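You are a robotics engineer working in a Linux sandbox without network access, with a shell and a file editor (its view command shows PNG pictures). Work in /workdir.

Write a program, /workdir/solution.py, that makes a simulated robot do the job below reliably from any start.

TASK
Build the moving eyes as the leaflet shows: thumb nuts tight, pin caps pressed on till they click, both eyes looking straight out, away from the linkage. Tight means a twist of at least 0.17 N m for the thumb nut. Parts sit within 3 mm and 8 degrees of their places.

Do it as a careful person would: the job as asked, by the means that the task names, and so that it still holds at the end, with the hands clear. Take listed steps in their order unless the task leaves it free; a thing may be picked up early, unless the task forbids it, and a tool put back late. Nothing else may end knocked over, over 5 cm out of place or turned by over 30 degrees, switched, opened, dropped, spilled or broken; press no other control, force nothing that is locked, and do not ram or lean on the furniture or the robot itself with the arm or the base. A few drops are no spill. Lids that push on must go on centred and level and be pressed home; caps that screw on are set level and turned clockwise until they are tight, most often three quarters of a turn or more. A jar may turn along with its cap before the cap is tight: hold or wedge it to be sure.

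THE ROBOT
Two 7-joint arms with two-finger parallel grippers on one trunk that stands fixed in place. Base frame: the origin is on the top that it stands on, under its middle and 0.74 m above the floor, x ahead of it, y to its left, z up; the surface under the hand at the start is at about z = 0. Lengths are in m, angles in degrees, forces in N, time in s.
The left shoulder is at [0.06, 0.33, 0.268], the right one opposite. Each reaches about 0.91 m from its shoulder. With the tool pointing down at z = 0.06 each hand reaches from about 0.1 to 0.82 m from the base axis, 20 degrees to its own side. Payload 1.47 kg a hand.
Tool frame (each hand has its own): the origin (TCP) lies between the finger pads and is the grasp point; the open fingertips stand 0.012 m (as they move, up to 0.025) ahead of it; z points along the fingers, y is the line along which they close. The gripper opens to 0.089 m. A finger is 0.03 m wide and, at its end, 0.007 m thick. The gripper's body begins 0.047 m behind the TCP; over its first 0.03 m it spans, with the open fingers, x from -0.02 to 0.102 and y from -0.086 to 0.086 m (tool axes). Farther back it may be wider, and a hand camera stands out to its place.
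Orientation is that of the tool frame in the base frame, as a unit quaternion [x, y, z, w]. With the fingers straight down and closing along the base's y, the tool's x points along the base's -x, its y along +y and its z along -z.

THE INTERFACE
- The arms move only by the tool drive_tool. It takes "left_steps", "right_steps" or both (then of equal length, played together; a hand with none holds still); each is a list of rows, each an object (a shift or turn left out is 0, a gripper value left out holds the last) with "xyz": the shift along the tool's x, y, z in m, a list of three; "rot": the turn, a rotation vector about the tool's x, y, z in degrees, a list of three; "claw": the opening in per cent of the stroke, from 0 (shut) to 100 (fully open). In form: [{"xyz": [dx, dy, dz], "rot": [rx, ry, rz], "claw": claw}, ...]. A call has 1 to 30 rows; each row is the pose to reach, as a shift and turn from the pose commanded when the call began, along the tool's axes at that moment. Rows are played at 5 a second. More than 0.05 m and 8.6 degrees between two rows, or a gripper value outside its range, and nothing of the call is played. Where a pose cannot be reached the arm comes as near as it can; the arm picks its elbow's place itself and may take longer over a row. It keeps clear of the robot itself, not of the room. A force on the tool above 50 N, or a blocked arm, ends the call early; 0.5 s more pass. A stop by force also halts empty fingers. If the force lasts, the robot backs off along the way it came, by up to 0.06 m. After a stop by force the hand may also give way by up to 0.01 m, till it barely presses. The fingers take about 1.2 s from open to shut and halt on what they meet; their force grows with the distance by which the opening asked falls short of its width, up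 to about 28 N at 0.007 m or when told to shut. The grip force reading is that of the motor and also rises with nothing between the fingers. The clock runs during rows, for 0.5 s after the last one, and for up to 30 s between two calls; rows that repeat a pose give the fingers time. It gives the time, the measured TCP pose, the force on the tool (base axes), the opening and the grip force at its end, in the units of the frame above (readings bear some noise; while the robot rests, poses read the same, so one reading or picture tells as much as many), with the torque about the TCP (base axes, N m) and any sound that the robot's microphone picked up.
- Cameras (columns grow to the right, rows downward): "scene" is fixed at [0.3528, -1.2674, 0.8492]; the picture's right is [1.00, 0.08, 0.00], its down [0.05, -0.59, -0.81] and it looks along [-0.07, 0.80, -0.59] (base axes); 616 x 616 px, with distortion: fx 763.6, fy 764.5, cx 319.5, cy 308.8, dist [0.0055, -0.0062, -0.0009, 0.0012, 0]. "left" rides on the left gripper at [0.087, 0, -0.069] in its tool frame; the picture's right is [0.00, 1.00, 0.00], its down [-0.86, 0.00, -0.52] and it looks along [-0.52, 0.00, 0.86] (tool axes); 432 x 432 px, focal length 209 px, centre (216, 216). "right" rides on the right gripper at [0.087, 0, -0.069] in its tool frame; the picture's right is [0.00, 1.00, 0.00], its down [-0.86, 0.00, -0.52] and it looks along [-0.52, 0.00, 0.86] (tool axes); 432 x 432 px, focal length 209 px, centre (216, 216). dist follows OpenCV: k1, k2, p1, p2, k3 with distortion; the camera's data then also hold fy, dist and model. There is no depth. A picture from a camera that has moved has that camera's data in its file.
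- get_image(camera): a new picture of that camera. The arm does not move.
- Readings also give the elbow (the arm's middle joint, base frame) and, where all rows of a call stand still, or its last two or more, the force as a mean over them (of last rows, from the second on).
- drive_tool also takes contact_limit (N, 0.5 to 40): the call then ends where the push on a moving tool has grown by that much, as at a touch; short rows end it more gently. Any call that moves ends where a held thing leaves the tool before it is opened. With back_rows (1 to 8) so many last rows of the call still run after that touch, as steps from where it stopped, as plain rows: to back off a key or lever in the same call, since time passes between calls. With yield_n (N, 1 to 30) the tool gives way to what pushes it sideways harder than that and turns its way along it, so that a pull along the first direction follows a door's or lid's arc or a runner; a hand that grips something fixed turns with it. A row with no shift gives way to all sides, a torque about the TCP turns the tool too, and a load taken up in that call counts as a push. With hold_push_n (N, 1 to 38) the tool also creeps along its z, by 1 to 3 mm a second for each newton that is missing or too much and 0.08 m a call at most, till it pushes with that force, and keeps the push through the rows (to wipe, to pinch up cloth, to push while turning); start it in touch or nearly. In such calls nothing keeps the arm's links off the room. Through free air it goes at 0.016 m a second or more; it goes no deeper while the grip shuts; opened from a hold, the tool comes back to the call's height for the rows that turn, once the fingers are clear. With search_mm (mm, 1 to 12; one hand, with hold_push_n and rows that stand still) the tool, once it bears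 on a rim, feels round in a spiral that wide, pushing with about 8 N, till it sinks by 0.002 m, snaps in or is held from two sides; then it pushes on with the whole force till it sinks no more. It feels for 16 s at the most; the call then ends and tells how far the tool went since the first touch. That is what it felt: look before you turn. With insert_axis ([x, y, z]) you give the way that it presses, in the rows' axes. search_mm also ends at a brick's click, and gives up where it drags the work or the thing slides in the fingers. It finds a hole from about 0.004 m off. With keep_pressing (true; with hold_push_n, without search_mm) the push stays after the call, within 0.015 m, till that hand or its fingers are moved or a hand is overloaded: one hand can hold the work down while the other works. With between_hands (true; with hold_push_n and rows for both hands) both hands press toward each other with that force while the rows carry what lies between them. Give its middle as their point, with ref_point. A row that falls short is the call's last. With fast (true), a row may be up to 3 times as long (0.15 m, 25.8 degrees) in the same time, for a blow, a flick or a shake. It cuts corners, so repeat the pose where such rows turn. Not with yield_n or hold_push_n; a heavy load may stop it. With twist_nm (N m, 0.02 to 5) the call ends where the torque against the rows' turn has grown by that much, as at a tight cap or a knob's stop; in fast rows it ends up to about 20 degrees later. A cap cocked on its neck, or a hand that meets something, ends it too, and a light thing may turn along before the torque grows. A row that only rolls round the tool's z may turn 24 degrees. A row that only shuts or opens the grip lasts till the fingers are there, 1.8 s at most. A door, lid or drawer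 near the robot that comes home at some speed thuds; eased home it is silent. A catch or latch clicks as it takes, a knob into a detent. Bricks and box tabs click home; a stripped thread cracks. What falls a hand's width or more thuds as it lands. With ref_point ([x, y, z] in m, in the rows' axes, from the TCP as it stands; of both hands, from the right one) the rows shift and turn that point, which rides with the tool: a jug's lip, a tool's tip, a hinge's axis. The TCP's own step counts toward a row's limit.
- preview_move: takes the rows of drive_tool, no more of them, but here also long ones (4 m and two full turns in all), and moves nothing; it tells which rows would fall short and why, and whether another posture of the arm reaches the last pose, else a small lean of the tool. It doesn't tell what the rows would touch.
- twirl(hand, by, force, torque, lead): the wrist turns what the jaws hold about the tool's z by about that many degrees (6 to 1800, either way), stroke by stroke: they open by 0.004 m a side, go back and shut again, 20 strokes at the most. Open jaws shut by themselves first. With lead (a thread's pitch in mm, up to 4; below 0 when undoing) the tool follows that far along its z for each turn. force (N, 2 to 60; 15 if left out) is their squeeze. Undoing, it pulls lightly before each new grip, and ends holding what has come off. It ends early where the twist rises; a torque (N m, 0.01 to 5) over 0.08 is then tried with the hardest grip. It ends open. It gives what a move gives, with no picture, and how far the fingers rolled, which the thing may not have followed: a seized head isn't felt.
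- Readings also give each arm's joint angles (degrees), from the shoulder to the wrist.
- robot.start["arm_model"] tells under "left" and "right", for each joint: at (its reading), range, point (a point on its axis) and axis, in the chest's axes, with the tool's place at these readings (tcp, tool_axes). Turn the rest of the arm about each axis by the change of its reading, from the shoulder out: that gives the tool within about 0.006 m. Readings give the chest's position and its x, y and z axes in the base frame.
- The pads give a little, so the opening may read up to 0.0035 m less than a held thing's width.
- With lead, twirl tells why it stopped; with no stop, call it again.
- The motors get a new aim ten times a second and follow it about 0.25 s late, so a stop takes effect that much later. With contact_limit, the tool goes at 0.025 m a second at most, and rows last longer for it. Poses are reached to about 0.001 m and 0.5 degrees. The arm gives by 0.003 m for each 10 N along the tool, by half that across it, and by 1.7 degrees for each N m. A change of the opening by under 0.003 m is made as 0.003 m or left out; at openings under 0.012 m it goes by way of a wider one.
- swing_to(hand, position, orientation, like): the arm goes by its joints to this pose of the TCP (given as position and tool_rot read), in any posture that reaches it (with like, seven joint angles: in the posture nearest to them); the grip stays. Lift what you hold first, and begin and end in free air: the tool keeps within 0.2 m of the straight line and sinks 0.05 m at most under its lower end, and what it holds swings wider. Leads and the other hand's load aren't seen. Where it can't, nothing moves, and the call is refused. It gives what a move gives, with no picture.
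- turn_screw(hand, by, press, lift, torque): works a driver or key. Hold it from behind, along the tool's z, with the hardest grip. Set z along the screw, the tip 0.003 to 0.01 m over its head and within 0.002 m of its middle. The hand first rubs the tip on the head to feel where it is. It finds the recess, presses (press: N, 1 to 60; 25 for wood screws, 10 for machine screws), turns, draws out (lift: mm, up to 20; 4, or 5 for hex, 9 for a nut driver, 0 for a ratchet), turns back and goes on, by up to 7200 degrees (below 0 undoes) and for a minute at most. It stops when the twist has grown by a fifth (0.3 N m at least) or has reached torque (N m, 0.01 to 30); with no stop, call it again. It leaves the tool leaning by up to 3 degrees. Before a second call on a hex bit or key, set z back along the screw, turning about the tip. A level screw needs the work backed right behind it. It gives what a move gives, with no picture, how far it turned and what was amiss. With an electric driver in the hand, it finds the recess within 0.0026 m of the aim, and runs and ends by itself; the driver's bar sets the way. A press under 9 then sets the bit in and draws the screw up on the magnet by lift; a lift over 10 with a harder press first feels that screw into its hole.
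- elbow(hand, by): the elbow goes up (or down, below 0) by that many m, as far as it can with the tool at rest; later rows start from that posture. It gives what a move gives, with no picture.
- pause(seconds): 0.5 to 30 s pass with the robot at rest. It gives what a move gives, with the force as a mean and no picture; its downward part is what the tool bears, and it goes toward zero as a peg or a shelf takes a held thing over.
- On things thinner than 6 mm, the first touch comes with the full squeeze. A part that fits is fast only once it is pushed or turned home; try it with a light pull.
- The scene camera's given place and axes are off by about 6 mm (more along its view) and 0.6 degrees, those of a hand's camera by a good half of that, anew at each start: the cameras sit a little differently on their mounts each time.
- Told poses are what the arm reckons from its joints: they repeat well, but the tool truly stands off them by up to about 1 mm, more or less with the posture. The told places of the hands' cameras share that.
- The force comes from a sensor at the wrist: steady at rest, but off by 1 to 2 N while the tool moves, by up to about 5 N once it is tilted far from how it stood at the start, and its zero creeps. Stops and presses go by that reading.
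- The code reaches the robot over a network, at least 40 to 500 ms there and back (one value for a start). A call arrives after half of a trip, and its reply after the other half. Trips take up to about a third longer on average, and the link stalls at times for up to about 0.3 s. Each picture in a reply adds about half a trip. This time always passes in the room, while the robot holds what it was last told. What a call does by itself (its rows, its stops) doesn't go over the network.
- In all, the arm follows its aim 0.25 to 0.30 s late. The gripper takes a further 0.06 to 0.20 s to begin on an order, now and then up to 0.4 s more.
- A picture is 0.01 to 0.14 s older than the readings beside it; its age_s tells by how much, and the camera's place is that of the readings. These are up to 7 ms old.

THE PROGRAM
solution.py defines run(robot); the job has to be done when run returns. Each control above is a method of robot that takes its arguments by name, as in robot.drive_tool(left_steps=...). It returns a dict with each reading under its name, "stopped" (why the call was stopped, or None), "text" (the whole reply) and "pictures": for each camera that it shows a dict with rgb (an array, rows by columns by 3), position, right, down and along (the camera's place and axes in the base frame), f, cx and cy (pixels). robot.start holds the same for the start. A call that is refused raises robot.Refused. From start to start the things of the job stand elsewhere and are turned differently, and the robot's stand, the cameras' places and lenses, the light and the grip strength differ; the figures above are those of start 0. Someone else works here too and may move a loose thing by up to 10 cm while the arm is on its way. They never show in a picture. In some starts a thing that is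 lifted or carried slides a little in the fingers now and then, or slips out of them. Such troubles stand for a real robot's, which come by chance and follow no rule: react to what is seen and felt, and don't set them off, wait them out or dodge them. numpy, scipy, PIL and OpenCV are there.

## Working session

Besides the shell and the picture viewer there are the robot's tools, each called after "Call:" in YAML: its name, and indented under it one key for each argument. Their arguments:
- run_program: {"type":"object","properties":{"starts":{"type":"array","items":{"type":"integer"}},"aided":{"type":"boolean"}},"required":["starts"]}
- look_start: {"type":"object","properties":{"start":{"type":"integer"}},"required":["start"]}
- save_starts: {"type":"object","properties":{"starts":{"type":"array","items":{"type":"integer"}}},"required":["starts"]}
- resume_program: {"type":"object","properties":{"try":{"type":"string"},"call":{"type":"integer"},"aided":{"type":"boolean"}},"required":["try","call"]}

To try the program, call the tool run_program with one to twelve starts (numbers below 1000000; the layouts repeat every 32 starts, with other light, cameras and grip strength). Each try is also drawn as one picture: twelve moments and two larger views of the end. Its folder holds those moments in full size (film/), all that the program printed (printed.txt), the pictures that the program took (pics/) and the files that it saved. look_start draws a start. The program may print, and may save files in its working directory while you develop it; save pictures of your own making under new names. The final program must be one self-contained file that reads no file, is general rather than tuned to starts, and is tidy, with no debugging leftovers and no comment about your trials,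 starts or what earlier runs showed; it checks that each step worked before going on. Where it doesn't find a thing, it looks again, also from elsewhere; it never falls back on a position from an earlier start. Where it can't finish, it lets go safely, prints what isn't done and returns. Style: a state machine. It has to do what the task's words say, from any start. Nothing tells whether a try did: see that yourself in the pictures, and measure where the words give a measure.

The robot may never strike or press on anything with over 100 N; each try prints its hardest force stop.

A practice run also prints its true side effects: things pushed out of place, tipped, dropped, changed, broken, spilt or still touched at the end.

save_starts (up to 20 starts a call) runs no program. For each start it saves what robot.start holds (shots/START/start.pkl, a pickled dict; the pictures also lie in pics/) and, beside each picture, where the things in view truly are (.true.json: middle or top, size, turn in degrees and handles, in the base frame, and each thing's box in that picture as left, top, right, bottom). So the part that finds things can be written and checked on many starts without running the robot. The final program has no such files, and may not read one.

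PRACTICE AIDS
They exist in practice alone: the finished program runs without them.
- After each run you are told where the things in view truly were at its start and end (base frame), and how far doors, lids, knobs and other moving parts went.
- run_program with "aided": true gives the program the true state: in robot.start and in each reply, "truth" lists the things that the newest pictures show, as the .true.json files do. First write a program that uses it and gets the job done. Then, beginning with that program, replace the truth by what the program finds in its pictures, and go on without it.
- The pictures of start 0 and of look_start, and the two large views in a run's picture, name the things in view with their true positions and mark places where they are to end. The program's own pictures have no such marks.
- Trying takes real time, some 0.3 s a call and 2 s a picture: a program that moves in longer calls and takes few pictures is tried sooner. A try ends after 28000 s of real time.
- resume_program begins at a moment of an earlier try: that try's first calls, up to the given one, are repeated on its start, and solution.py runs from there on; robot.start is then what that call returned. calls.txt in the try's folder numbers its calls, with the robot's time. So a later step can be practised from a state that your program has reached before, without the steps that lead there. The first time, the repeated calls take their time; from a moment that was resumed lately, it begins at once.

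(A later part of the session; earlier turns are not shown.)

```bash
cd /workdir; sed -n 330,640p src/m_job.py
```

```text
        if not kind.round:
            in_hand[:3, :3] = inverse(move.grasp)[:3, :3]
        in_hand[1, 3] = 0.0
        self.hold(in_hand)
        self.insertions = 0
        self.rise(0.03)
        return State.CARRY if move.spot is None else State.SET_DOWN

    def set_down(self):
        """Leaves the part on a free spot of the table."""
        move, goal = self.move, self.move.spot @ inverse(self.in_hand)
        self.travel(self.hand, raised(goal, 0.04), goal)
        self.lower(raised(goal, -2 * MM), 4, 2 * MM)
        self.let_go(move.spot[:3, 3])
        if isinstance(move, Move):
            self.missing = None
            self.bench.note(Part(move.part.kind, move.spot, 0.6, 0.3))
        clear = self.tool @ flat(z=-0.025)
        self.rig.follow(self.hand, [clear, *between(clear, raised(clear, 0.05))])
        self.look_round(self.hand)
        self.tries += 1
        return State.CHOOSE

    # ------------------------------------------------------------ fitting it

    def measure(self):
        """Takes a picture and measures the held part, the plate and the parts that bear the place."""
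        self.check_held()
        view, kind = self.rig.look(self.hand), self.move.part.kind
        guess, spin = self.tool @ self.in_hand, 0.01 if kind.like is ANY_TURN else 2 if kind.round else 0.6
        T, support = fit([view], kind.shape, guess, spread(1.2, 0.6, 0.5, 0.3, 0.3, spin), frame=self.tool)
        slid = fit([view], kind.shape, guess, spread(2.5, 0.6, 2.5, 0.3, 4, spin), frame=self.tool)
        if slid[1] > 1.2 * support:
            T, support = slid
        if support > 0.3:
            self.hold(inverse(self.tool) @ T)
        if not self.bench.follow_plate([view], self.held()):
            raise Trouble("the plate is not where it was")
        for name in {name for name, _, _ in self.step.points} - {"plate"}:
            self.bench.follow_part(name, [view], self.held())

    def carry(self):
        """Takes the part over the plate, a little aside so that the camera sees its place."""
        goal = self.seated_tool()
        lift = max(self.bench.top() + 0.016 - self.seat()[2, 3], (self.step.kind.entry + 16) * MM)
        beside = [raised(goal, lift) @ flat(y=side * 0.026) for side in (1, -1, 0)]
        comforts = [self.planner.comfort(self.hand, T, self.rig.width(self.hand), [], 1.0e-3) for T in beside]
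        self.travel(self.hand, beside[int(np.argmax(np.minimum(comforts, [0.5, 0.5, 0.1])))], goal)
        self.measure()
        return State.CARRY if apart(self.seated_tool(), goal)[0] > 0.015 else State.AIM

    def aim(self):
        """Brings the part just over its pins and lines it up with them."""
        hover = raised(self.seated_tool(), (self.step.kind.entry + 4) * MM)
        self.rig.follow(self.hand, thinned([self.tool, raised(hover, self.tool[2, 3] - hover[2, 3]), hover], 0.02))
        self.measure()
        self.rig.line(self.hand, raised(self.seated_tool(), (self.step.kind.entry + 2) * MM))
        return State.INSERT

    def probe(self):
        """Tries a long part lightly at places round the aim until it goes in; returns the pose to go down to, or None."""
        for x, y, yaw in PROBES:
            goal = flat(*carry(flat(yaw=yaw_of(self.tool)), (x * MM, y * MM, 0))) @ self.seated_tool(yaw)
            over, inside = (raised(goal, (self.step.kind.entry + height) * MM) for height in (2, -3.5))
            if not self.lower(inside, 3, 0.45 * MM, via=[raised(self.tool, max(0.0, over[2, 3] - self.tool[2, 3])), over]):
                return goal
        return None

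    def insert(self):
        """Lowers the part; where it bears on a rim, feels for the hole."""
        kind = self.step.kind
        goal = raised(self.seated_tool(), kind.proud * MM) if kind.round else self.probe()
        if goal is not None:
            self.lower(raised(goal, -3 * MM), 5, 1.5 * MM)
            if kind is NUT or (kind.round and self.tool[2, 3] - goal[2, 3] > 2 * MM):
                self.rig.drive(self.hand, [{}] * 5, hold_push_n=8 if kind is NUT else 12, search_mm=3, insert_axis=(-self.tool[2, :3]).tolist())
            elif self.tool[2, 3] - goal[2, 3] > 2 * MM:
                self.lower(raised(goal, -3 * MM), 10, MM)
            if self.tool[2, 3] - goal[2, 3] < (1.7 if kind is NUT else 2.2) * MM:
                return State.RUN_DOWN if kind is NUT else State.RELEASE
        self.insertions += 1
        self.rise(self.seated_tool()[2, 3] + (kind.entry + 12) * MM - self.tool[2, 3])
        if self.insertions >= 3:
            raise Trouble(f"the {kind.name} does not go down")
        return State.CARRY

    def stroke(self, degrees):
        """Turns the nut between the fingers by one stroke and rolls the open hand back; tells whether it is tight."""
        start = self.tool
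        stopped = self.rig.call("twirl", hand=self.hand, by=degrees, lead=THREAD_PITCH, torque=TIGHT)["stopped"] or ""
        if stopped and "torque asked" not in stopped:
            raise Trouble(f"the nut does not turn as it should: {stopped}")
        back = wrap(yaw_of(self.tool) - yaw_of(start) + 90) - 90
        count = max(1, math.ceil(abs(back) / 22))
        self.rig.drive(self.hand, [{"rot": [0, 0, back * k / count]} for k in range(1, count + 1)])
        return bool(stopped)

    def run_down(self):
        """Turns the nut down until it nearly touches the strap, which would tip under a single tight nut."""
        self.hold(None)
        self.missing = Hunt(self.bench, NUT, self.tool[:3, 3])
        length, gap = self.planner.stroke(self.hand, self.tool)[1], NUT.proud
        for _ in range(40):
            degrees = min(length, 360 * (gap - 0.3) / THREAD_PITCH)
            if self.stroke(degrees):
                return State.RELEASE
            view, gap = self.rig.look(self.hand), gap - THREAD_PITCH * degrees / 360
            self.bench.follow_plate([view])
            T, support = fit([view], NUT.shape, raised(self.seat(), gap * MM), spread(0.2, 0.2, 3, 0.3, 0.3, 0.01))
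            if support < 0.3:
                raise Trouble("the nut is not on its stud")
            gap = (T[2, 3] - self.seat()[2, 3]) / MM
            if gap < 0.7:
                return State.RELEASE
        raise Trouble("the nut does not go down its stud")

    def release(self):
        """Opens the fingers and lifts them off the part."""
        kind = self.step.kind
        self.let_go(self.tool[:3, 3])
        self.rise(0.016 if kind is CAP else 0.05)
        return State.PRESS if kind is CAP else State.VERIFY

    def press(self):
        """Presses the cap with the shut fingertips, keeping them over the pin, until it clicks."""
        seat = self.seat()
        goal = flat(*seat[:2, 3], seat[2, 3] + CAP.height + finger_reach(0), yaw_of(self.tool) + 180) @ DOWN @ turned(y=self.move.lean)
        self.rig.line(self.hand, raised(goal, 0.012))
        self.rig.grip(self.hand, 0.0)
        idle = self.rig.force(self.hand)
        self.lower(raised(goal, -2 * MM), 4)
        anchor, pushed, clicked = self.tool[:3, 3], np.zeros(3), "heard" in self.rig.state
        while not clicked and (self.rig.force(self.hand) - idle)[2] < MOST_PRESS - 5 and pushed[2] > -0.026:
            step = (anchor - self.tool[:3, 3]) * [1, 1, 0] - 1.5 * MM * UP
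            pushed += step
            reply = self.rig.drive(self.hand, [{"xyz": (step @ self.tool[:3, :3]).tolist()}])
            clicked = "snap" in str(reply.get("heard"))
            if reply["stopped"]:
                break
        depth = self.tool[2, 3] - goal[2, 3]
        self.rig.drive(self.hand, [{"xyz": (k * -pushed / 3 @ self.tool[:3, :3]).tolist()} for k in (1, 2, 3)])
        self.rise(0.04)
        if not clicked and depth > 1.5 * MM:
            raise Trouble("the cap did not click")
        return State.VERIFY

    def verify(self):
        """Looks whether the part sits in its place."""
        step, view = self.step, self.rig.look(self.hand)
        if not self.bench.follow_plate([view]):
            raise Trouble("the plate is not where it was")
        T = self.bench.seen_in_place(step, [view])
        if T is None:
            raise Trouble(f"the {step.kind.name} is not seen in its place")
        return self.accept(T)

    def accept(self, T):
        """Enters the part of the step as fitted, at the pose at which it was seen."""
        step, T = self.step, inverse(self.bench.plate) @ T
        self.bench.fitted[step.name] = Part(step.kind, flat(*T[:2, 3], step.z * MM, yaw_of(T)))
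        self.missing, self.tries, self.looks = None, 0, 0
        self.doubtful |= self.step is None
        self.planner.failures.clear()
        print(f"The {step.name} is in its place.")
        return State.CHOOSE

    def go_over(self, step):
        """Brings an open hand over a nut or cap that is on its pin; returns the tool's pose for gripping it in its place."""
        part = Part(step.kind, self.bench.plate @ self.bench.seat(step))
        moves = [Move(0.0, part, hand, 0, turn, 0) for hand in HANDS for turn in range(0, 360, 30)]
        self.move = max(moves, key=lambda move: self.planner.at_seat(move, part.pose)
                        - np.dot(apart(self.rig.tool(move.hand), move.pick), (0.2, 0.0005)))
        self.travel(self.hand, raised(self.move.pick, 0.035), self.move.pick)
        self.rig.grip(self.hand, self.move.opening)
        if not self.bench.follow_plate([self.rig.look(self.hand)]):
            raise Trouble("the plate is not to be seen")
        goal = self.bench.plate @ self.bench.seat(step) @ self.move.grasp
        if apart(goal, self.move.pick)[0] > 0.01:
            raise Trouble("the plate is not where it was")
        return goal

    def tighten(self):
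        """Takes hold of a nut that has been run down and turns it until it is tight."""
        name = self.slack_nuts[-1]
        goal = self.go_over(next(step for step in STEPS if step.name == name))
        self.rig.line(self.hand, raised(goal, 0.02))
        self.close_in(raised(goal, 0.5 * MM))
        length = self.planner.stroke(self.hand, self.tool)[1]
        if not any(self.stroke(length) for _ in range(1800 // length)):
            raise Trouble(f"the {name} does not get tight")
        self.rise(0.035)
        self.slack_nuts.remove(name)
        print(f"The {name} is tight.")
        return State.CHOOSE

    # ------------------------------------------------------------ troubles and the end

    def recover(self):
        """Gets the hand clear after a trouble and takes stock."""
        if self.bench is None:
            raise GiveUp("the arms do not move")
        if self.uncalibrated:
            return State.FIND_PLATE if self.bench.plate is None else State.CALIBRATE
        if self.move is None:
            return State.CHOOSE
        self.doubtful |= bool(self.bench.fitted) and (self.in_hand is not None or self.missing is not None)
        if self.holding():
            self.rise(max(0.0, self.bench.top() + 0.016 - (self.tool @ self.in_hand)[2, 3]))
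            moves = [self.planner.set_down(dataclasses.replace(self.move, score=1.0), spot, yaw)
                     for spot in self.planner.free_spots([self.hand], self.tool[:3, 3]) for yaw in range(0, 360, 45)]
            if not moves:
                raise GiveUp("there is no free spot on the table")
            self.move = max(moves, key=lambda move: move.score)
            return State.SET_DOWN
        if self.in_hand is not None:
            self.let_go(self.tool[:3, 3])
            self.scout.doubt(self.tool[:3, 3], 0.15)
        self.rise(max(0.0, 0.13 - self.tool[2, 3]))
        self.look_round(self.hand)
        return State.CHOOSE

    def hunt(self):
        """Examines one place after another for a missing part, and looks farther afield when none is left."""
        hunt = self.missing
        point = hunt.next_place()
        if point is not None and len(views := self.look_at(point)) > 1:
            hunt.examine(views, point)
        if not hunt.sure():
            if hunt.hopeless() or (point is None and not self.explore()):
                self.missing = None
            return State.CHOOSE
        part, seat = hunt.found, self.bench.plate @ self.bench.seat(self.step)
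        self.bench.clear(part)
        if tilt_of(part.pose) < 10 and abs(part.pose[2, 3]) < 4 * MM:
            self.bench.note(Part(part.kind, flat(*part.pose[:2, 3], 0, yaw_of(part.pose)), part.merit, 0.25))
            self.missing = None
            return State.CHOOSE
        if apart(part.pose, seat)[0] > (part.kind.proud + 2) * MM or max(tilt_of(part.pose), abs(part.kind.askew(part.pose, seat))) > 6:
            return State.RESCUE
        return State.RESUME if part.kind.proud else self.accept(part.pose)

    def rescue(self):
        """Takes a part that has fallen over or onto the plate, to stand it up on the table."""
        part = self.missing.found
        self.missing = Hunt(self.bench, part.kind, part.pose[:3, 3])
        move = plan_rescue(self.planner, part)
        if move is None:
            self.tries += 4
            raise Trouble(f"the fallen {part.kind.name} cannot be taken hold of")
        self.move = move
        self.travel(self.hand, raised(move.pick @ flat(z=-0.04), 0.04), move.pick)
        self.rig.grip(self.hand, move.opening)
        self.rig.line(self.hand, move.pick @ flat(z=-0.04))
        self.close_in(move.pick)
        self.squeeze()
        self.hold(inverse(self.tool) @ part.pose)
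        if self.lower(raised(self.tool @ flat(z=-0.01), 0.03), 12, 2 * MM):
            self.let_go(part.pose[:3, 3])
            self.planner.failures.append((self.hand, move.pick))
            raise Trouble(f"the fallen {part.kind.name} is caught")
        return State.SET_DOWN

    def resume(self):
        """Goes back to a nut or cap that is on its pin but may not be home."""
        height = self.missing.found.pose[2, 3] - self.step.z * MM
        self.missing = Hunt(self.bench, self.step.kind, self.missing.found.pose[:3, 3])
        goal = self.go_over(self.step)
        if self.step.kind is CAP:
            return State.PRESS
        self.rig.line(self.hand, raised(goal, 0.02))
        self.close_in(raised(goal, max(height, 0.5 * MM)))
        return State.RUN_DOWN

    def inspect(self):
        """Looks the assembly over from several sides; a part that is not in its place counts as missing."""
        centre = self.bench.plate[:3, 3]
        views = self.look_at(centre + UP * 0.03)
        if not views or not self.bench.follow_plate(views):
            self.scout.doubt(centre, 0.2)
            self.tries += 3
            return State.FIND_PLATE
        self.doubtful = False
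        for step in self.bench.uncovered():
            if self.doubts[step] < 2 and self.bench.seen_in_place(step, views) is None:
                print(f"The {step.name} is no longer seen in its place.")
                self.doubts[step] += 1
                self.missing = Hunt(self.bench, step.kind, (self.bench.plate @ self.bench.fitted.pop(step.name).pose)[:3, 3])
                self.doubtful = True
                break
        return State.CHOOSE

    def retire(self):
        """Lets go of what is still held, on whatever lies under it, and lifts the hands clear of the work."""
        if self.in_hand is not None:
            with contextlib.suppress(Trouble):
                self.lower(raised(self.tool, -self.tool[2, 3]), 4)
            with contextlib.suppress(Trouble):
                self.let_go(self.tool[:3, 3])
                self.rise(APPROACH_HEIGHT)
        for hand in HANDS if self.bench else ():
            with contextlib.suppress(Trouble):
                self.travel(hand, self.mover.via(hand, self.rig.tool(hand), 0.25, True))
        return State.END


def run(robot):
    Job(robot).run()
```

```bash
cd /workdir; cat src/d_models.py src/f_room.py
```

```text
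# ---------------------------------------------------------------- the hand and the foot of the camera pole

POLE_FOOT = (Shape([cylinder(-3, 0, 54, 0, 42), box(-40, 45, -30, 30, 42, 72), box(-110, 70, -25, 25, 72, 96)]), np.eye(4))


def finger_reach(width):
    """How far the fingertips stand ahead of the TCP at an opening."""
    return float(np.interp(width, np.array([0, 15, 28, 40, 60, 75, 89]) * MM,
                           np.array([24.4, 25.2, 25.0, 24.1, 21.2, 17.5, 12.3]) * MM))


def slab(half, outline):
    """The hull of an outline in the tool's y and z, so thick to each side."""
    return Hull([(x, y, z) for x in (-half, half) for y, z in outline])


@functools.lru_cache(maxsize=None)
def finger_shape(width):
    """The fingers and their links in the tool's frame, at an opening in mm."""
    tip, inner, knee = finger_reach(width * MM) / MM, width / 2, (52 + 0.42 * width, -35 - 0.33 * width)
    parts = ((16, rectangle(inner - 0.3, inner + 7.3, tip - 41, tip + 0.5)),
             (9, rectangle(inner, inner + 14, tip - 42, tip - 10)),
             (14.5, [(inner, tip - 39), (inner + 16, tip - 39), (inner + 16, tip - 50), (30, -52), (8, -52)]),
             (10, [(inner + 15, tip - 41), (inner + 28, tip - 54), (inner + 15, tip - 62)]),
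             (8, [(inner + 28, tip - 54), knee, (52, -52 - 0.4 * width), (inner + 15, tip - 62)]))
    return Shape([slab(half, np.array(outline) * (side, 1)) for half, outline in parts for side in (1, -1)])


@functools.lru_cache(maxsize=None)
def hand_points(width):
    """Points all over the edges of the gripper, its camera and the wrist, in the tool's frame."""
    solids = [Prism(rectangle(-24, 24, -51, 51, 9), -75, -46), Prism(rectangle(-29, 29, -52, 52, 10), -90, -75),
              Prism(rectangle(-37, 37, -52, 52, 16), -160, -90), Prism(circle(0, 0, 47, 12), -295, -160),
              box(72, 115, -18, 18, -105, -60), box(30, 90, -7, 7, -135, -90), box(-58, -28, -20, 20, -125, -78)]
    return np.vstack([solid.wire(10 * MM) for solid in solids] + [solid.wire(6 * MM) for solid in finger_shape(width).solids])


# ---------------------------------------------------------------- the kit (sizes in mm)

PLATE_TOP = 9
PIVOTS = ((-72.5, -56.5), (7.5, -56.5))
STUDS = ((85.5, 8.5), (85.5, 68.5))
CRADLE = (61.5, 38.5)
SHAFT_X, CRANK_THROW, LEVER_HALF = -24, 13, 22.5


def plate_shape():
    top, walls = PLATE_TOP, ((20, 23, 21, 56), (20, 43, 21, 24), (20, 43, 53, 56),
                             (100, 103, 21, 56), (76.5, 103, 21, 24), (76.5, 103, 53, 56))
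    return Shape([box(-112.5, 112.5, -86.5, 86.5, 4, top, side=0.3, foot=0.2), box(-95.3, 30.4, -18.45, -6.6, top, 27),
                  box(-104.6, -32.9, 43.8, 79.4, top, 27, top=0.5, side=0.3, foot=0.3),
                  *(box(*wall, top, 16.3, top=0.6, side=0.3, foot=0.3) for wall in walls),
                  *(cylinder(*pivot, 3, top, 43.5, top=0.5, foot=0.3) for pivot in PIVOTS),
                  *(cylinder(*stud, 3, top, 46.5, top=0.5, foot=0.3) for stud in STUDS)])


def pin(x, z0, z1):
    return cylinder(x, 0, 2.45, z0, z1 - 0.7, foot=0.4)


def hole(x, radius, z):
    """The rim of a hole, in a top face or, at z = 0, in the foot."""
    return mark(level(circle(x, 0, radius, 16), z), UP if z else -UP)


def bar(spacing, width, radius, *extras):
    """A flat bar with a hole at each end."""
    half = (spacing + width) / 2
    return Shape([box(-half, half, -width / 2, width / 2, 0, 8, corner=2), *extras],
                 [hole(side * spacing / 2, radius, z) for side in (1, -1) for z in (0, 8)])


def eye_ring(x, radius):
    return mark(np.insert(circle(0, 14.3, radius), 0, x, axis=1) * MM, np.array([1.0, 0, 0]), 1.5)


@dataclasses.dataclass(eq=False)
class Kind:
    """A kind of part, upright in a frame at the middle of its foot."""
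    name: str
    count: int
    shape: Shape
    paint: tuple            # its two tints, and its least and most lightness, against the table's
    width: float            # between the fingers
    tips: float             # height of the fingertips over its foot
    entry: float            # how far it goes down over its pins or into its seat
    like: tuple = (0,)      # turns after which it is the same
    round: bool = False     # it can be gripped from any side
    holds: tuple = (0,)     # where along x it can be gripped
    proud: float = 0.0      # how far over its place it stops until it is screwed or pressed home

    @property
    def height(self):
        return self.shape.corners[:, 2].max()

    def middle(self):
        """About where its weight lies."""
        hulls = [ConvexHull(solid.corners) for solid in self.shape.solids]
        return np.average([(hull.min_bound + hull.max_bound) / 2 for hull in hulls], 0, [hull.volume for hull in hulls])

    def askew(self, T, wanted):
        """By how many degrees a part at pose T is turned from a wanted pose, in so far as that shows."""
        return 0.0 if self.like is ANY_TURN else wrap(yaw_of(T) - yaw_of(wanted), 360 / len(self.like))

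    @property
    def radius(self):
        return np.linalg.norm(self.shape.corners[:, :2], axis=1).max()


ANY_TURN = tuple(range(0, 360, 15))
PLATE = plate_shape()
MOTOR = Kind("gear motor", 1, Shape([
    RoundedBox((-38, -14, 0), (8, 14, 22.2), 2.5), RoundedBox((8, -13.9, 0), (37.9, 13.9, 22), 2.6),
    cylinder(SHAFT_X, 0, 9, 21, 24.2, top=0.5, side=0, foot=0),
    box(SHAFT_X - 4, SHAFT_X + 4, -2.6, 2.6, 24.2, 32.5, top=2, side=1.5, foot=1)]), (0.07, 0.26, -0.5, 0.8), 28, 9.5, 7.5, holds=(-4,))
STRAP = Kind("motor strap", 1, bar(60, 18, 3.7), (0, -0.01, -0.3, 1.5), 18, 1.8, 16, like=(0, 180))
NUT = Kind("thumb nut", 2, Shape([cylinder(0, 0, 12.45, 4.8, 13.2), cylinder(0, 0, 6, 0, 4.8, top=0, side=0.3, foot=0.3)],
                                 [hole(0, 3, 13.2), hole(0, 3, 0)]), (0.11, 0.4, -0.9, 1.2), 24.8, 4.5, 8, like=ANY_TURN, round=True, proud=4.3)
SPACER = Kind("spacer", 2, Shape([cylinder(0, 0, 9, 0, 18)], [hole(0, 3.9, 18), hole(0, 3.9, 0)]), (0.01, 0.04, -0.1, 0.9), 18, 5, 35, like=ANY_TURN, round=True)
LEVER = Kind("eye lever", 2, Shape([box(-31.5, 31.5, -9, 9, 0, 10, corner=2.5), box(-29.5, -15.5, -7, 7, 10, 19),
                                    pin(LEVER_HALF, 10, 26)]), (-0.14, -0.28, -0.6, 0.4), 18, 1.8, 17, holds=(-8,))
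CRANK = Kind("crank wheel", 1, Shape([cylinder(0, 0, 19, 0, 11.8), pin(CRANK_THROW, 11.8, 28)], [hole(0, 3.5, 0)]), (0.32, 0.4, -0.5, 0.5), 38, 1.8, 9, round=True)
TIE = Kind("tie bar", 1, bar(80, 16, 3.2, pin(0, 8, 24)), (0.38, 0.24, -0.6, 0.4), 16, 1.8, 16, like=(0, 180))
LINK = Kind("link", 1, bar(79.2, 14, 3.1), (-0.27, 0.08, -0.5, 0.4), 14, 1.8, 16, like=(0, 180), holds=(20, -20))
CAP = Kind("pin cap", 4, Shape([cylinder(0, 0, 6.95, 0, 11, top=0.5), cylinder(0, 0, 5.1, 11, 13, side=0, foot=0)], [hole(0, 2.5, 0)]),
           (0, 0, -1.5, -0.15), 14, 6, 8, like=ANY_TURN, round=True, proud=1.8)
EYE = Kind("eyeball", 2, Shape([Ball(14.3, 20)], [eye_ring(17.1, 10.9), eye_ring(19.8, 4.65), hole(0, 14, 0), mark(level(rectangle(-7.3, 7.3, -7.3, 7.3), 0), -UP, 1.5)]), (0.01, 0.05, 0.05, 0.9), 40, 6, 9, round=True)
KINDS = (MOTOR, STRAP, NUT, SPACER, LEVER, CRANK, TIE, LINK, CAP, EYE)


@dataclasses.dataclass(eq=False)
class Step:
    """A part's place: on one point, or across two, each given as (what bears it, x, y) in that thing's frame."""
    name: str
    kind: Kind
    z: float
    points: list
    turn: float = 0.0       # against what bears it


STEPS = (
    Step("motor", MOTOR, 9, [("plate", *CRADLE)]),
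    Step("strap", STRAP, 31, [("plate", *stud) for stud in STUDS]),
    Step("first nut", NUT, 39, [("plate", *STUDS[0])]),
    Step("second nut", NUT, 39, [("plate", *STUDS[1])]),
    Step("first spacer", SPACER, 9, [("plate", *PIVOTS[0])]),
    Step("second spacer", SPACER, 9, [("plate", *PIVOTS[1])]),
    Step("first lever", LEVER, 27, [("plate", PIVOTS[0][0], PIVOTS[0][1] + LEVER_HALF)], 90),
    Step("second lever", LEVER, 27, [("plate", PIVOTS[1][0], PIVOTS[1][1] + LEVER_HALF)], 90),
    Step("crank", CRANK, 33, [("motor", SHAFT_X, 0)], -90),
    Step("tie bar", TIE, 37, [("first lever", LEVER_HALF, 0), ("second lever", LEVER_HALF, 0)]),
    Step("link", LINK, 45, [("tie bar", 0, 0), ("crank", CRANK_THROW, 0)]),
    Step("first lever's cap", CAP, 45.3, [("first lever", LEVER_HALF, 0)]),
    Step("second lever's cap", CAP, 45.3, [("second lever", LEVER_HALF, 0)]),
    Step("tie bar's cap", CAP, 53.3, [("tie bar", 0, 0)]),
    Step("crank's cap", CAP, 53.3, [("crank", CRANK_THROW, 0)]),
    Step("first eye", EYE, 37, [("first lever", -LEVER_HALF, 0)], 180),
    Step("second eye", EYE, 37, [("second lever", -LEVER_HALF, 0)], 180),
)


# ---------------------------------------------------------------- the room

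BOARD_LEAN = 61.0


def corner_points(views):
    """Points in space at the corners of the first view's picture, by matching in the others."""
    first = views[0]
    grey = first.colour[..., 0]
    rows, columns = np.mgrid[:grey.shape[0], :grey.shape[1]]
    far = first.eye + 0.4 * first.rays(np.dstack([columns, rows])[::4, ::4].reshape(-1, 2))
    free = first.unhidden(far).reshape(grey[::4, ::4].shape).astype(np.uint8)
    free = cv2.erode(cv2.resize(free, grey.shape[::-1], interpolation=cv2.INTER_NEAREST), np.ones((13, 13), np.uint8))
    corners = cv2.goodFeaturesToTrack(grey, 500, 0.003, 5, mask=free, blockSize=5)
    if corners is None:
        return np.zeros((0, 3))
    corners = corners[:, 0]
    patches = corners[:, None] + np.mgrid[-4:5, -4:5].reshape(2, -1).T

    def normalised(values):
        values = values - values.mean(-1, keepdims=True)
        return values / np.sqrt((values ** 2).sum(-1, keepdims=True) + 0.01)

    wanted, rays = normalised(first.sample(grey, patches)), first.rays(patches)
    depths = 1 / np.linspace(1 / 0.75, 1 / 0.11, 200)
    likeness = np.array([np.min([(wanted * normalised(view.sample(view.colour[..., 0].copy(),
                                                                   view.project(first.eye + depth * rays)))).sum(1)
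                                 for view in views[1:]], axis=0) for depth in depths])
    best = likeness.argmax(0)
    rival = np.where(np.abs(np.arange(len(depths))[:, None] - best) > 12, likeness, -1).max(0)
    good = (likeness.max(0) > 0.85) & (likeness.max(0) > rival + 0.1)
    points = first.eye + depths[best, None] * first.rays(corners)
    return points[good & (points[:, 2] > 0.025) & (points[:, 2] < 0.27)]


def leaning_plane(points, yaws, tolerance):
    """The floor frame of the plane that the leaflets lean in (y points behind them), and how many points lie in it."""
    best = None, 0
    for yaw in yaws if len(points) else ():
        behind = carry(flat(yaw=yaw), (0, 1, 0))
        feet = np.sort(points @ behind - points[:, 2] / math.tan(math.radians(BOARD_LEAN)))
        counts = np.searchsorted(feet, feet + 2 * tolerance) - np.arange(len(feet))
        first, count = counts.argmax(), counts.max()
        if count > best[1]:
            best = flat(*(behind * feet[first:first + count].mean()), yaw=yaw), count
    return best


BOARD_HEIGHT = 305
WALL_BEHIND = 185


def board_shape(start, end):
    """A leaflet from start to end (mm) along its foot, with its stand, in the floor frame."""
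    run, rise = BOARD_HEIGHT * math.cos(math.radians(BOARD_LEAN)), BOARD_HEIGHT * math.sin(math.radians(BOARD_LEAN))
    return Shape([Hull([(x, y, z) for x in (start, end) for y, z in ((-2, 0), (run, rise + 2), (run + 3, rise), (run + 3, 0))])])


def wall_shape():
    return Shape([Hull(list(itertools.product((-2000, 2000), (WALL_BEHIND, 1000), (0, 2000))))])
```

```bash
cd /workdir; cat src/k_bench.py; cat dev.py fake.py d27.py e10.py
```

```text
# ---------------------------------------------------------------- what is known of the bench

class Relief:
    """How high unknown things may stand on the table, carved down by each picture. It serves as a shape."""
    STEP = 0.01

    def __init__(self, floor, feet):
        self.cells = table_grid(self.STEP, -0.2, 0.95, -0.85, 0.85)
        self.levels = np.arange(0, 0.235, self.STEP)
        self.corners = np.array([self.cells[0, 0], self.cells[-1, -1] + UP * self.levels[-1]])
        self.bare = np.zeros(self.cells.shape[:2], bool)
        self.clear = np.zeros((len(self.levels),) + self.bare.shape, bool)
        self.clear[0] = carry(inverse(floor), self.cells)[..., 1] > -0.015
        for foot in feet:
            self.clear[0] |= np.linalg.norm(self.cells[..., :2] - foot[:2], axis=2) < 0.095
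        self.field = None

    def carve(self, view, table, known):
        """Clears the space through which the view sees the table or things of known shape."""
        unknown = grown(~grown(table | known, 1), 1)
        passed = grown(~grown(unknown, 6), 6)
        pixels = view.project(self.cells)
        self.bare |= view.inside(pixels) & (view.sample(table.astype(np.uint8), pixels) > 0)
        for clear, z in zip(self.clear, self.levels):
            pixels = view.project(self.cells + UP * z)
            clear |= view.inside(pixels) & (view.sample(passed.astype(np.uint8), pixels) > 0)
        self.field = None

    def distance(self, points):
        """How far each point lies from anything unknown."""
        if self.field is None:
            free = np.logical_or.accumulate(self.clear, axis=0)
            self.field = (ndimage.distance_transform_edt(np.pad(free, ((0, 6), (0, 0), (0, 0)), constant_values=True)) - 0.7) * self.STEP
        return ndimage.map_coordinates(self.field, ((points - self.cells[0, 0]) / self.STEP).T[::-1], order=1, mode="nearest")


class Bench:
    """The leaflets, the plate, the parts fitted to it and those that lie loose."""

    def __init__(self, floor, tints, feet):
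        self.floor, self.tints = floor, tints
        self.relief = Relief(floor, feet)
        self.along = np.arange(-1.5, 1.5, 4 * MM)
        self.gaps = np.zeros((8, len(self.along)), bool)
        self.room = self.fixtures()
        self.plate = None
        self.fitted = {}
        self.loose = []

    def fixtures(self):
        """The wall, the pole's foot and the leaflets; these stand wherever the table was not seen through their plane."""
        labels, _ = ndimage.label(self.gaps.sum(0) < 2)
        runs = [self.along[window] / MM for window, in ndimage.find_objects(labels)]
        boards = [board_shape(run[0] - 3, run[-1] + 3) for run in runs if run[-1] - run[0] > 100]
        return [(shape, self.floor) for shape in boards + [wall_shape()]] + [POLE_FOOT]

    def assembly(self, but=None):
        """The plate and the fitted parts as (shape, pose)s."""
        if self.plate is None:
            return []
        return [(PLATE, self.plate)] + [(part.kind.shape, self.plate @ part.pose)
                                        for name, part in self.fitted.items() if name != but]

    def top(self):
        """The height of the plate with what is fitted to it."""
        return max(carry(T, shape.corners)[:, 2].max() for shape, T in self.assembly())

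    def around(self, but=None):
        """All that stands on the table but the leaflets and the assembly."""
        return [(self.relief, np.eye(4))] + [(part.kind.shape, part.pose) for part in self.loose if part is not but]

    def clutter(self):
        """All that a hand has to pass over, with a block for the assembly."""
        block = [] if self.plate is None else [(Shape([box(-113, 113, -87, 87, 0, self.top() / MM)]), self.plate)]
        return self.around() + block

    def seat(self, step):
        """A step's place in the plate's frame, as the parts that bear it were last seen."""
        frames = [self.fitted[name].pose if name in self.fitted else np.eye(4) for name, _, _ in step.points]
        points = np.array([carry(T, (x * MM, y * MM, 0))[:2] for T, (_, x, y) in zip(frames, step.points)])
        dx, dy = points[-1] - points[0]
        yaw = math.degrees(math.atan2(dy, dx)) if len(points) > 1 else yaw_of(frames[0])
        return flat(*points.mean(0), step.z * MM, yaw + step.turn)

    def take_in(self, view, held=()):
        """Updates the loose parts, the relief and the leaflets' ends from a view; returns the parts that it shows."""
        known = np.any([np.zeros_like(view.blocked)] + [view.cover(*thing, 4) for thing in self.assembly()], axis=0)
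        blocked = np.any([view.blocked] + [view.cover(*thing, 6) for thing in held], axis=0)
        scene = Scene(view, self.tints[view.hand], self.floor, known | blocked)
        for part in list(self.loose):
            cover = view.cover(part.kind.shape, part.pose)
            if cover.sum() > 60 and scene.table[cover].mean() > 0.5:
                self.loose.remove(part)
        shown = [recognise(scene, *patch) for patch in scene.patches()]
        shown = [self.note(part) for part in shown if part and part.merit > 0.36 and part.range < 0.62]
        for part in self.loose:
            known |= view.cover(part.kind.shape, part.pose, 3)
        self.relief.carve(view, scene.table, known & ~blocked)
        heights = np.linspace(0.015, 0.12, len(self.gaps))[:, None]
        plane = np.dstack(np.broadcast_arrays(self.along, heights / math.tan(math.radians(BOARD_LEAN)), heights))
        pixels = view.project(carry(self.floor, plane))
        self.gaps |= view.inside(pixels) & (view.sample(scene.table.astype(np.uint8), pixels) > 0)
        self.room = self.fixtures()
        return shown

    def note(self, seen):
        """Enters a sighting, unless a better one of that spot is known; returns the entry that stands."""
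        rivals = [part for part in self.loose if part.kind.shape.distance(
            carry(inverse(part.pose), [seen.pose[:3, 3] + UP * 4 * MM]))[0] < 0.008 or apart(part.pose, seen.pose)[0] < 0.018]
        best = max(rivals, key=lambda part: part.trust, default=None)
        if best and best.trust > seen.trust and not (seen.merit > 0.5 and seen.range < 0.26):
            return best
        self.loose = [part for part in self.loose if part not in rivals] + [seen]
        return seen

    def clear(self, part):
        """Forgets whatever else was thought to stand where a part has been found."""
        middle = carry(part.pose, part.kind.middle)
        self.loose = [known for known in self.loose if known.kind is not part.kind or np.linalg.norm(known.pose[:3, 3] - middle) > 0.025]
        self.relief.clear[0] |= part.kind.shape.distance(carry(inverse(part.pose), self.relief.cells.reshape(-1, 3) + UP * middle[2])
                                                         ).reshape(self.relief.bare.shape) < 0.015
        self.relief.field = None

    def follow_plate(self, views, held=()):
        """Measures the plate anew, also where it has been moved; tells whether it was seen."""
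        for moved in (False, True):
            guess = find_plate(views[-1], [*self.room, *held], self.fitted.values()) if moved else self.plate
            if guess is None:
                break
            guess = flat(*guess[:2, 3], 0, yaw_of(guess))
            others = [*self.room, *held, *((part.kind.shape, guess @ part.pose) for part in self.fitted.values())]
            T, _ = sweep(views, PLATE, guess, 4 * MM, MM, (-1, 0, 1), others)
            T, support = fit(views, PLATE, T, spread(3, 3, 0.7, 0.15, 0.15, 2), others)
            if support > 0.5:
                self.plate = T
                return True
        return False

    def seen_in_place(self, step, views):
        """The pose of a step's part if the views show it in its place, or else None."""
        kind, seat, others = step.kind, self.plate @ self.seat(step), self.assembly(but=step.name)
        T, support = fit(views, kind.shape, seat, spread(1.5, 1.5, 0.3, 0.3, 0.3, 0.01 if kind.like is ANY_TURN else 4), others)
        if kind is EYE:
            view = max(views, key=lambda view: unit(carry(inverse(T), view.eye))[0])
            if abs(kind.askew(toward_iris(view, T, others), seat)) > 45 and unit(carry(inverse(T), view.eye))[0] > 0.2:
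                return None
        return T if support > 0.3 and apart(T, seat)[0] < 2.8 * MM and abs(kind.askew(T, seat)) < 7 else None

    def uncovered(self):
        """The steps whose parts are fitted and not held down by another."""
        def covers(over, part):
            edges = carry(inverse(over.pose) @ raised(part.pose, 3 * MM), part.kind.shape.edges[:, :3])
            return over.pose[2, 3] > part.pose[2, 3] and over.kind.shape.distance(edges).min() < 0

        return [step for step in STEPS if step.name in self.fitted
                and not any(covers(over, self.fitted[step.name]) for over in self.fitted.values())]

    def follow_part(self, name, views, held=()):
        """Measures a fitted part anew, within the play that it has; returns the share of its edges found."""
        part = self.fitted[name]
        others = [*self.assembly(but=name), *held]
        sigma = spread(0.8, 0.8, 0.01, 0.01, 0.01, 0.01 if part.kind.like is ANY_TURN else 3)
        T, support = fit(views, part.kind.shape, self.plate @ part.pose, sigma, others)
        if support > 0.4:
            part.pose = inverse(self.plate) @ T
        return support
from k import *
import pickle,time
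from tile import tile
np.set_printoptions(precision=3,suppress=True,linewidth=200)
MOUNT0=pose((0.0867,0,-0.0694),np.array([[0,1,0],unit([-0.856,0,-0.517]),unit([-0.517,0,0.856])]).T)
def mkview(e,mount=MOUNT0,src='tool'):
    p=e['pic']; C=pose(p['position'],Rotation.from_matrix(np.array([p['right'],p['down'],p['along']]).T).as_matrix())
    T=C@inverse(MOUNT0)
    if src=='tool': T[:3,3]=e['tools'][e['hand']][:3,3]
    return View(p,T,mount,e['widths'][e['hand']])
def overlay(v,items,s=3,crop=None,size=None,gain=0.7):
    im=(255*(v.rgb[...,::-1]/230.).clip(0,1)**gain).astype(np.uint8)
    pts=[]
    for k,(shape,T) in enumerate(items):
        sm=visible_edges(v,shape,T,items[:k]+items[k+1:]); pts.append(v.project(carry(T,sm[:,:3])))
    if crop=='auto':
        P=v.project(carry(items[0][1],items[0][0].corners)); c=(P.min(0)+P.max(0))/2; r=(P.max(0)-P.min(0)).max()/2*1.15+5
        size=size or 300; s=size/2/r; o=c-r; W=H=size
    else: o=np.array([-.5,-.5]); W=int(432*s); H=int(360*s)
    im=cv2.warpAffine(im,np.array([[s,0,-s*o[0]],[0,s,-s*o[1]]]),(W,H),flags=cv2.INTER_CUBIC)
    for k,P in enumerate(pts):
        for p in (P-o)*s: cv2.circle(im,(int(p[0]*8),int(p[1]*8)),8,[(0,255,0),(255,0,255),(255,255,0)][min(k,2)],-1,cv2.LINE_AA,3)
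    return im
def bundle(groups,builder,params,free,fitmount=True,psig=2.0,its=(6,5,4,3,3,2,2,2,1.5,1.5,1.5,1.5),tsig=None,vsig=None):
    """groups: list of [views,T]; each has own pose. Shared mount per call."""
    P=dict(params); P0=dict(params); G=len(groups); nf=len(free)
    tsig=spread(10,10,2,0.3,0.3,10) if tsig is None else tsig
    T0=[g[1].copy() for g in groups]
    for reach in its:
        sh=builder(**P); shs=[builder(**{**P,k:P[k]+1e-3}) for k in free]
        n=nf+6+6*G; A=np.zeros((n,n)); b=np.zeros(n); stats=[]
        for gi,g in enumerate(groups):
            for v in g[0]:
                T=g[1]; eye=carry(inverse(T),v.eye); S=sh.samples(eye); idx=np.flatnonzero(sh.facing(S,eye))
                idx=idx[v.unhidden(carry(T,S[idx,:3]),g[2] if len(g)>2 else ())]; idx=idx[~sh.hides(eye,S[idx,:3],-0.12e-3)]
                if not len(idx): continue
                r,Js,Jc,w,c=match_edges(v,S[idx],T,reach)
                J=np.zeros((len(r),n))
                for j,s2 in enumerate(shs):
                    S2=s2.samples(eye)
                    if len(S2)==len(S): J[:,j]=((S2[idx,:3]-S[idx,:3])*Js[:,:3]).sum(1)/1e-3
                if fitmount: J[:,nf:nf+6]=Jc
                J[:,nf+6+6*gi:nf+12+6*gi]=Js
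                ww=w*c*robust(r,reach); A+=(J.T*ww)@J; b+=(J.T*ww)@r; stats.append((np.sqrt((w*c*r*r).sum()/(w*c).sum()),(w*c*np.exp(-(r/1.2)**2)).sum()/w.sum()))
            sl=slice(nf+6+6*gi,nf+12+6*gi); A[sl,sl]+=np.diag(1/tsig**2); b[sl]-=step_between(T0[gi],g[1])/tsig**2
        A[:nf,:nf]+=np.eye(nf)/psig**2; b[:nf]-=np.array([P[k]-P0[k] for k in free])/psig**2
        A[nf:nf+6,nf:nf+6]+=np.diag(1/spread(3,3,3,1,1,1)**2)
        d=np.linalg.solve(A,b)
        for j,k in enumerate(free): P[k]+=d[j]
        for gi,g in enumerate(groups):
            g[1]=g[1]@nudge(d[nf+6+6*gi:nf+12+6*gi])
            for v in g[0]: v.mount=v.mount@nudge(d[nf:nf+6])
    sd=np.sqrt(np.diag(np.linalg.inv(A)))
    print(' '.join(f'{k}={P[k]:.2f}({sd[j]:.2f})' for j,k in enumerate(free))); print('rms,support',np.mean(stats,0))
    return P
def tri(obs):
    A=np.zeros((3,3));b=np.zeros(3)
    for v,p in obs:
        d=unit(v.rays(np.array(p,float))); M=np.eye(3)-np.outer(d,d); A+=M; b+=M@v.eye
    return np.linalg.solve(A,b)
import glob
def load(d):
    D=pickle.load(open(glob.glob(d+'/log.pkl')[0],'rb')); V=[]
    for i,e in enumerate(D['views']):
        v=View(e['pic'],e['hand'],e['tool'],e['mount'],e['width'],e['robot']); v.tag=e['tag']; v.truth=e['truth']; v.t=e['t']; v.n=e['n']; v.index=i; V.append(v)
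    return V,D
NAMES={'gear motor':MOTOR,'motor strap':STRAP,'thumb nut':NUT,'white spacer':SPACER,'blue eye lever':LEVER,'orange crank wheel':CRANK,'red tie bar':TIE,'green link':LINK,'pin cap':CAP,'eyeball':EYE}
def tpose(t):
    return flat(t['centre'][0],t['centre'][1],t['foot_top_z'][0],t['yaw']-90*(t['name'] in('eyeball','orange crank wheel')))
def all_truth(V):
    T=[]
    for v in V:
        for t in v.truth or []:
            if not any(u['name']==t['name'] and np.hypot(u['centre'][0]-t['centre'][0],u['centre'][1]-t['centre'][1])<0.003 for u in T): T.append(t)
    return T
SURVEYS=sorted(glob.glob('runs/014_*'))+['runs/012_start0','runs/012_start15']
from dev import *
class Fake:
    class Refused(Exception): pass
    def __init__(s,start): s.start=start
    def preview_move(s,**k): return {'text':'ok'}
def rig_at(D,n=None):
    r=Rig(Fake(D['start']))
    for c in D['calls']:
        if n is not None and c[0]>n: break
        if 'left_position' in c[3]: r.state=c[3]
    return r
from fake import *
import sys,re
np.set_printoptions(precision=3,suppress=True)
KN={k.name:k for k in KINDS}
def bench_at(D,s):
    rig=rig_at(D); mv=Mover(rig); X=D['extra']
    b=Bench(X['floor'],X['tints'],[np.zeros(3)]+[a.shoulder for a in rig.arms.values()])
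    b.relief.clear=np.unpackbits(X['clear'])[:b.relief.clear.size].reshape(b.relief.clear.shape)>0; b.relief.bare=X['bare']; b.gaps=X['gaps']; b.room=b.fixtures(); mv.room=b.room
    b.plate=s['plate']; b.loose=[Part(KN[n],T,m,r) for n,T,m,r in s['loose']]; b.fitted={k:Part([x for x in STEPS if x.name==k][0].kind,T) for k,T in s['fitted'].items()}
    return b,mv,Planner(mv,b)
def desc(m):
    if m is None: return None
    G=m.spot@m.grasp; x=carry(inverse(m.pick),carry(m.part.pose,m.part.kind.middle))
    return f"score {m.score:.2f} {m.hand} w{m.width*1e3:.0f} lean {180-tilt_of(m.pick):.0f}->{180-tilt_of(G):.0f} tilt->{tilt_of(m.spot):.0f} fall {carry(m.spot,m.part.kind.shape.corners)[:,2].min()*1e3:.1f} com {x*1e3}"
if __name__=='__main__':
    D=pickle.load(open('runs/021_start12/log.pkl','rb')); s=[e for e in D['events'] if e['tag']=='4:choose'][0]['snap']
    b,mv,pl=bench_at(D,s); spot=pl.free_spots(HANDS,b.plate[:3,3])[0]; print(spot)
    for kind,R in ((EYE,turned(y=144)),(EYE,turned(y=170)),(NUT,turned(y=180))) if len(sys.argv)>1 else ((SPACER,turned(y=90)),(CAP,turned(y=90)),(CAP,turned(y=180)),(NUT,turned(y=90)),(NUT,turned(y=180)),(NUT,turned(y=37)),(CRANK,turned(y=90)),(CRANK,turned(y=150)),(EYE,turned(y=144)),(EYE,turned(y=90)),
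                   (LEVER,turned(x=90)),(LEVER,turned(x=180)@turned(y=8)),(TIE,turned(x=90)),(TIE,turned(x=117)),(LINK,turned(x=90)),(STRAP,turned(x=90)),(MOTOR,turned(x=90)),(MOTOR,turned(x=140))):
        T=flat(*spot[:2],-carry(R,kind.shape.corners)[:,2].min(),40)@R; t0=time.time()
        print(kind.name,round(tilt_of(T)),desc(plan_rescue(pl,Part(kind,T))),f'{time.time()-t0:.0f}s')

def _look_pose(arm,eye,at):
    z=unit(np.subtract(at,eye)); x=unit(np.cross(z,UP)); y=np.cross(z,x); best=(-99,None,None)
    for roll in range(0,360,30):
        T=pose(eye,np.c_[x,y,z])@turned(z=roll)@turned(x=-14)@inverse(NOMINAL_MOUNT)
        for q0 in ([0,-20,0,100,60,60,0],[0,-20,0,100,-60,60,0],[20,0,0,90,0,0,0],[20,0,0,90,0,-30,120],[20,0,0,90,0,-30,-120]):
            q=arm.track(q0,T,steps=60)
            if q is not None:
                q[6]=wrap(q[6]); s=min(arm.slack(q),170-abs(q[6]),40)-abs(q[2])/5
                if s>best[0] and arm.spheres(q)[1][0][:,2].min()>0.1 and arm.spheres(q)[1][0][:,0].max()<0.5: best=s,T,q
    return best[1:]
def _swing(rig,h,T,like=None):
    k={} if like is None else dict(like=list(map(float,like)))
    try: rig.call('swing_to',hand=h,position=T[:3,3].tolist(),orientation=Rotation.from_matrix(T[:3,:3]).as_quat().tolist(),**k); return True
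    except Trouble as t: _print(str(t)[:90]); return False
def run(robot):
    rig=Rig(robot); arm=rig.arms['right']; out=[]
    cams=[((0.36,0.02,0.48),(0.06,-0.33,0.5)),((0.33,-0.02,0.2),(0.06,-0.33,0.25)),((0.34,-0.02,0.75),(0.06,-0.33,0.6))]
    _swing(rig,'right',arm.chain(np.array([-90,-20,0,95,0,90,0.]))[0],[-90,-20,0,95,0,90,0])
    for c,(eye,at) in enumerate(cams):
        if not _swing(rig,'left',*_look_pose(rig.arms['left'],eye,at)): continue
        order=list(range(-170,-9,20))+[135,155,172] 
        for i,q1 in enumerate(order if c!=1 else order[::-1]):
            q=np.array([q1,-20 if q1<100 else 0,[0,0,-30][c]+(0 if q1<100 else 70),[95,130,60][c],[0,40,-60][c] if i%2 else 0,[90,60,120][c] if i%3 else 40,(i*67)%340-170.])
            if c==1 and q1>100 or c==2 and i%2: continue
            if _swing(rig,'right',arm.chain(q)[0],q):
                rig.call('pause',seconds=0.5)
                for cam in ('left','scene')[:1+(c==0)]:
                    r=robot.get_image(camera=cam); out.append(dict(cam=cam,pic=dict(r['pictures'][cam]),q={h:rig.joints(h) for h in HANDS},tools={h:rig.tool(h) for h in HANDS}))
    _pickle.dump(dict(out=out,start={k:v for k,v in robot.start.items() if k!='pictures'}),open('links.pkl','wb')); _print(len(out))
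```

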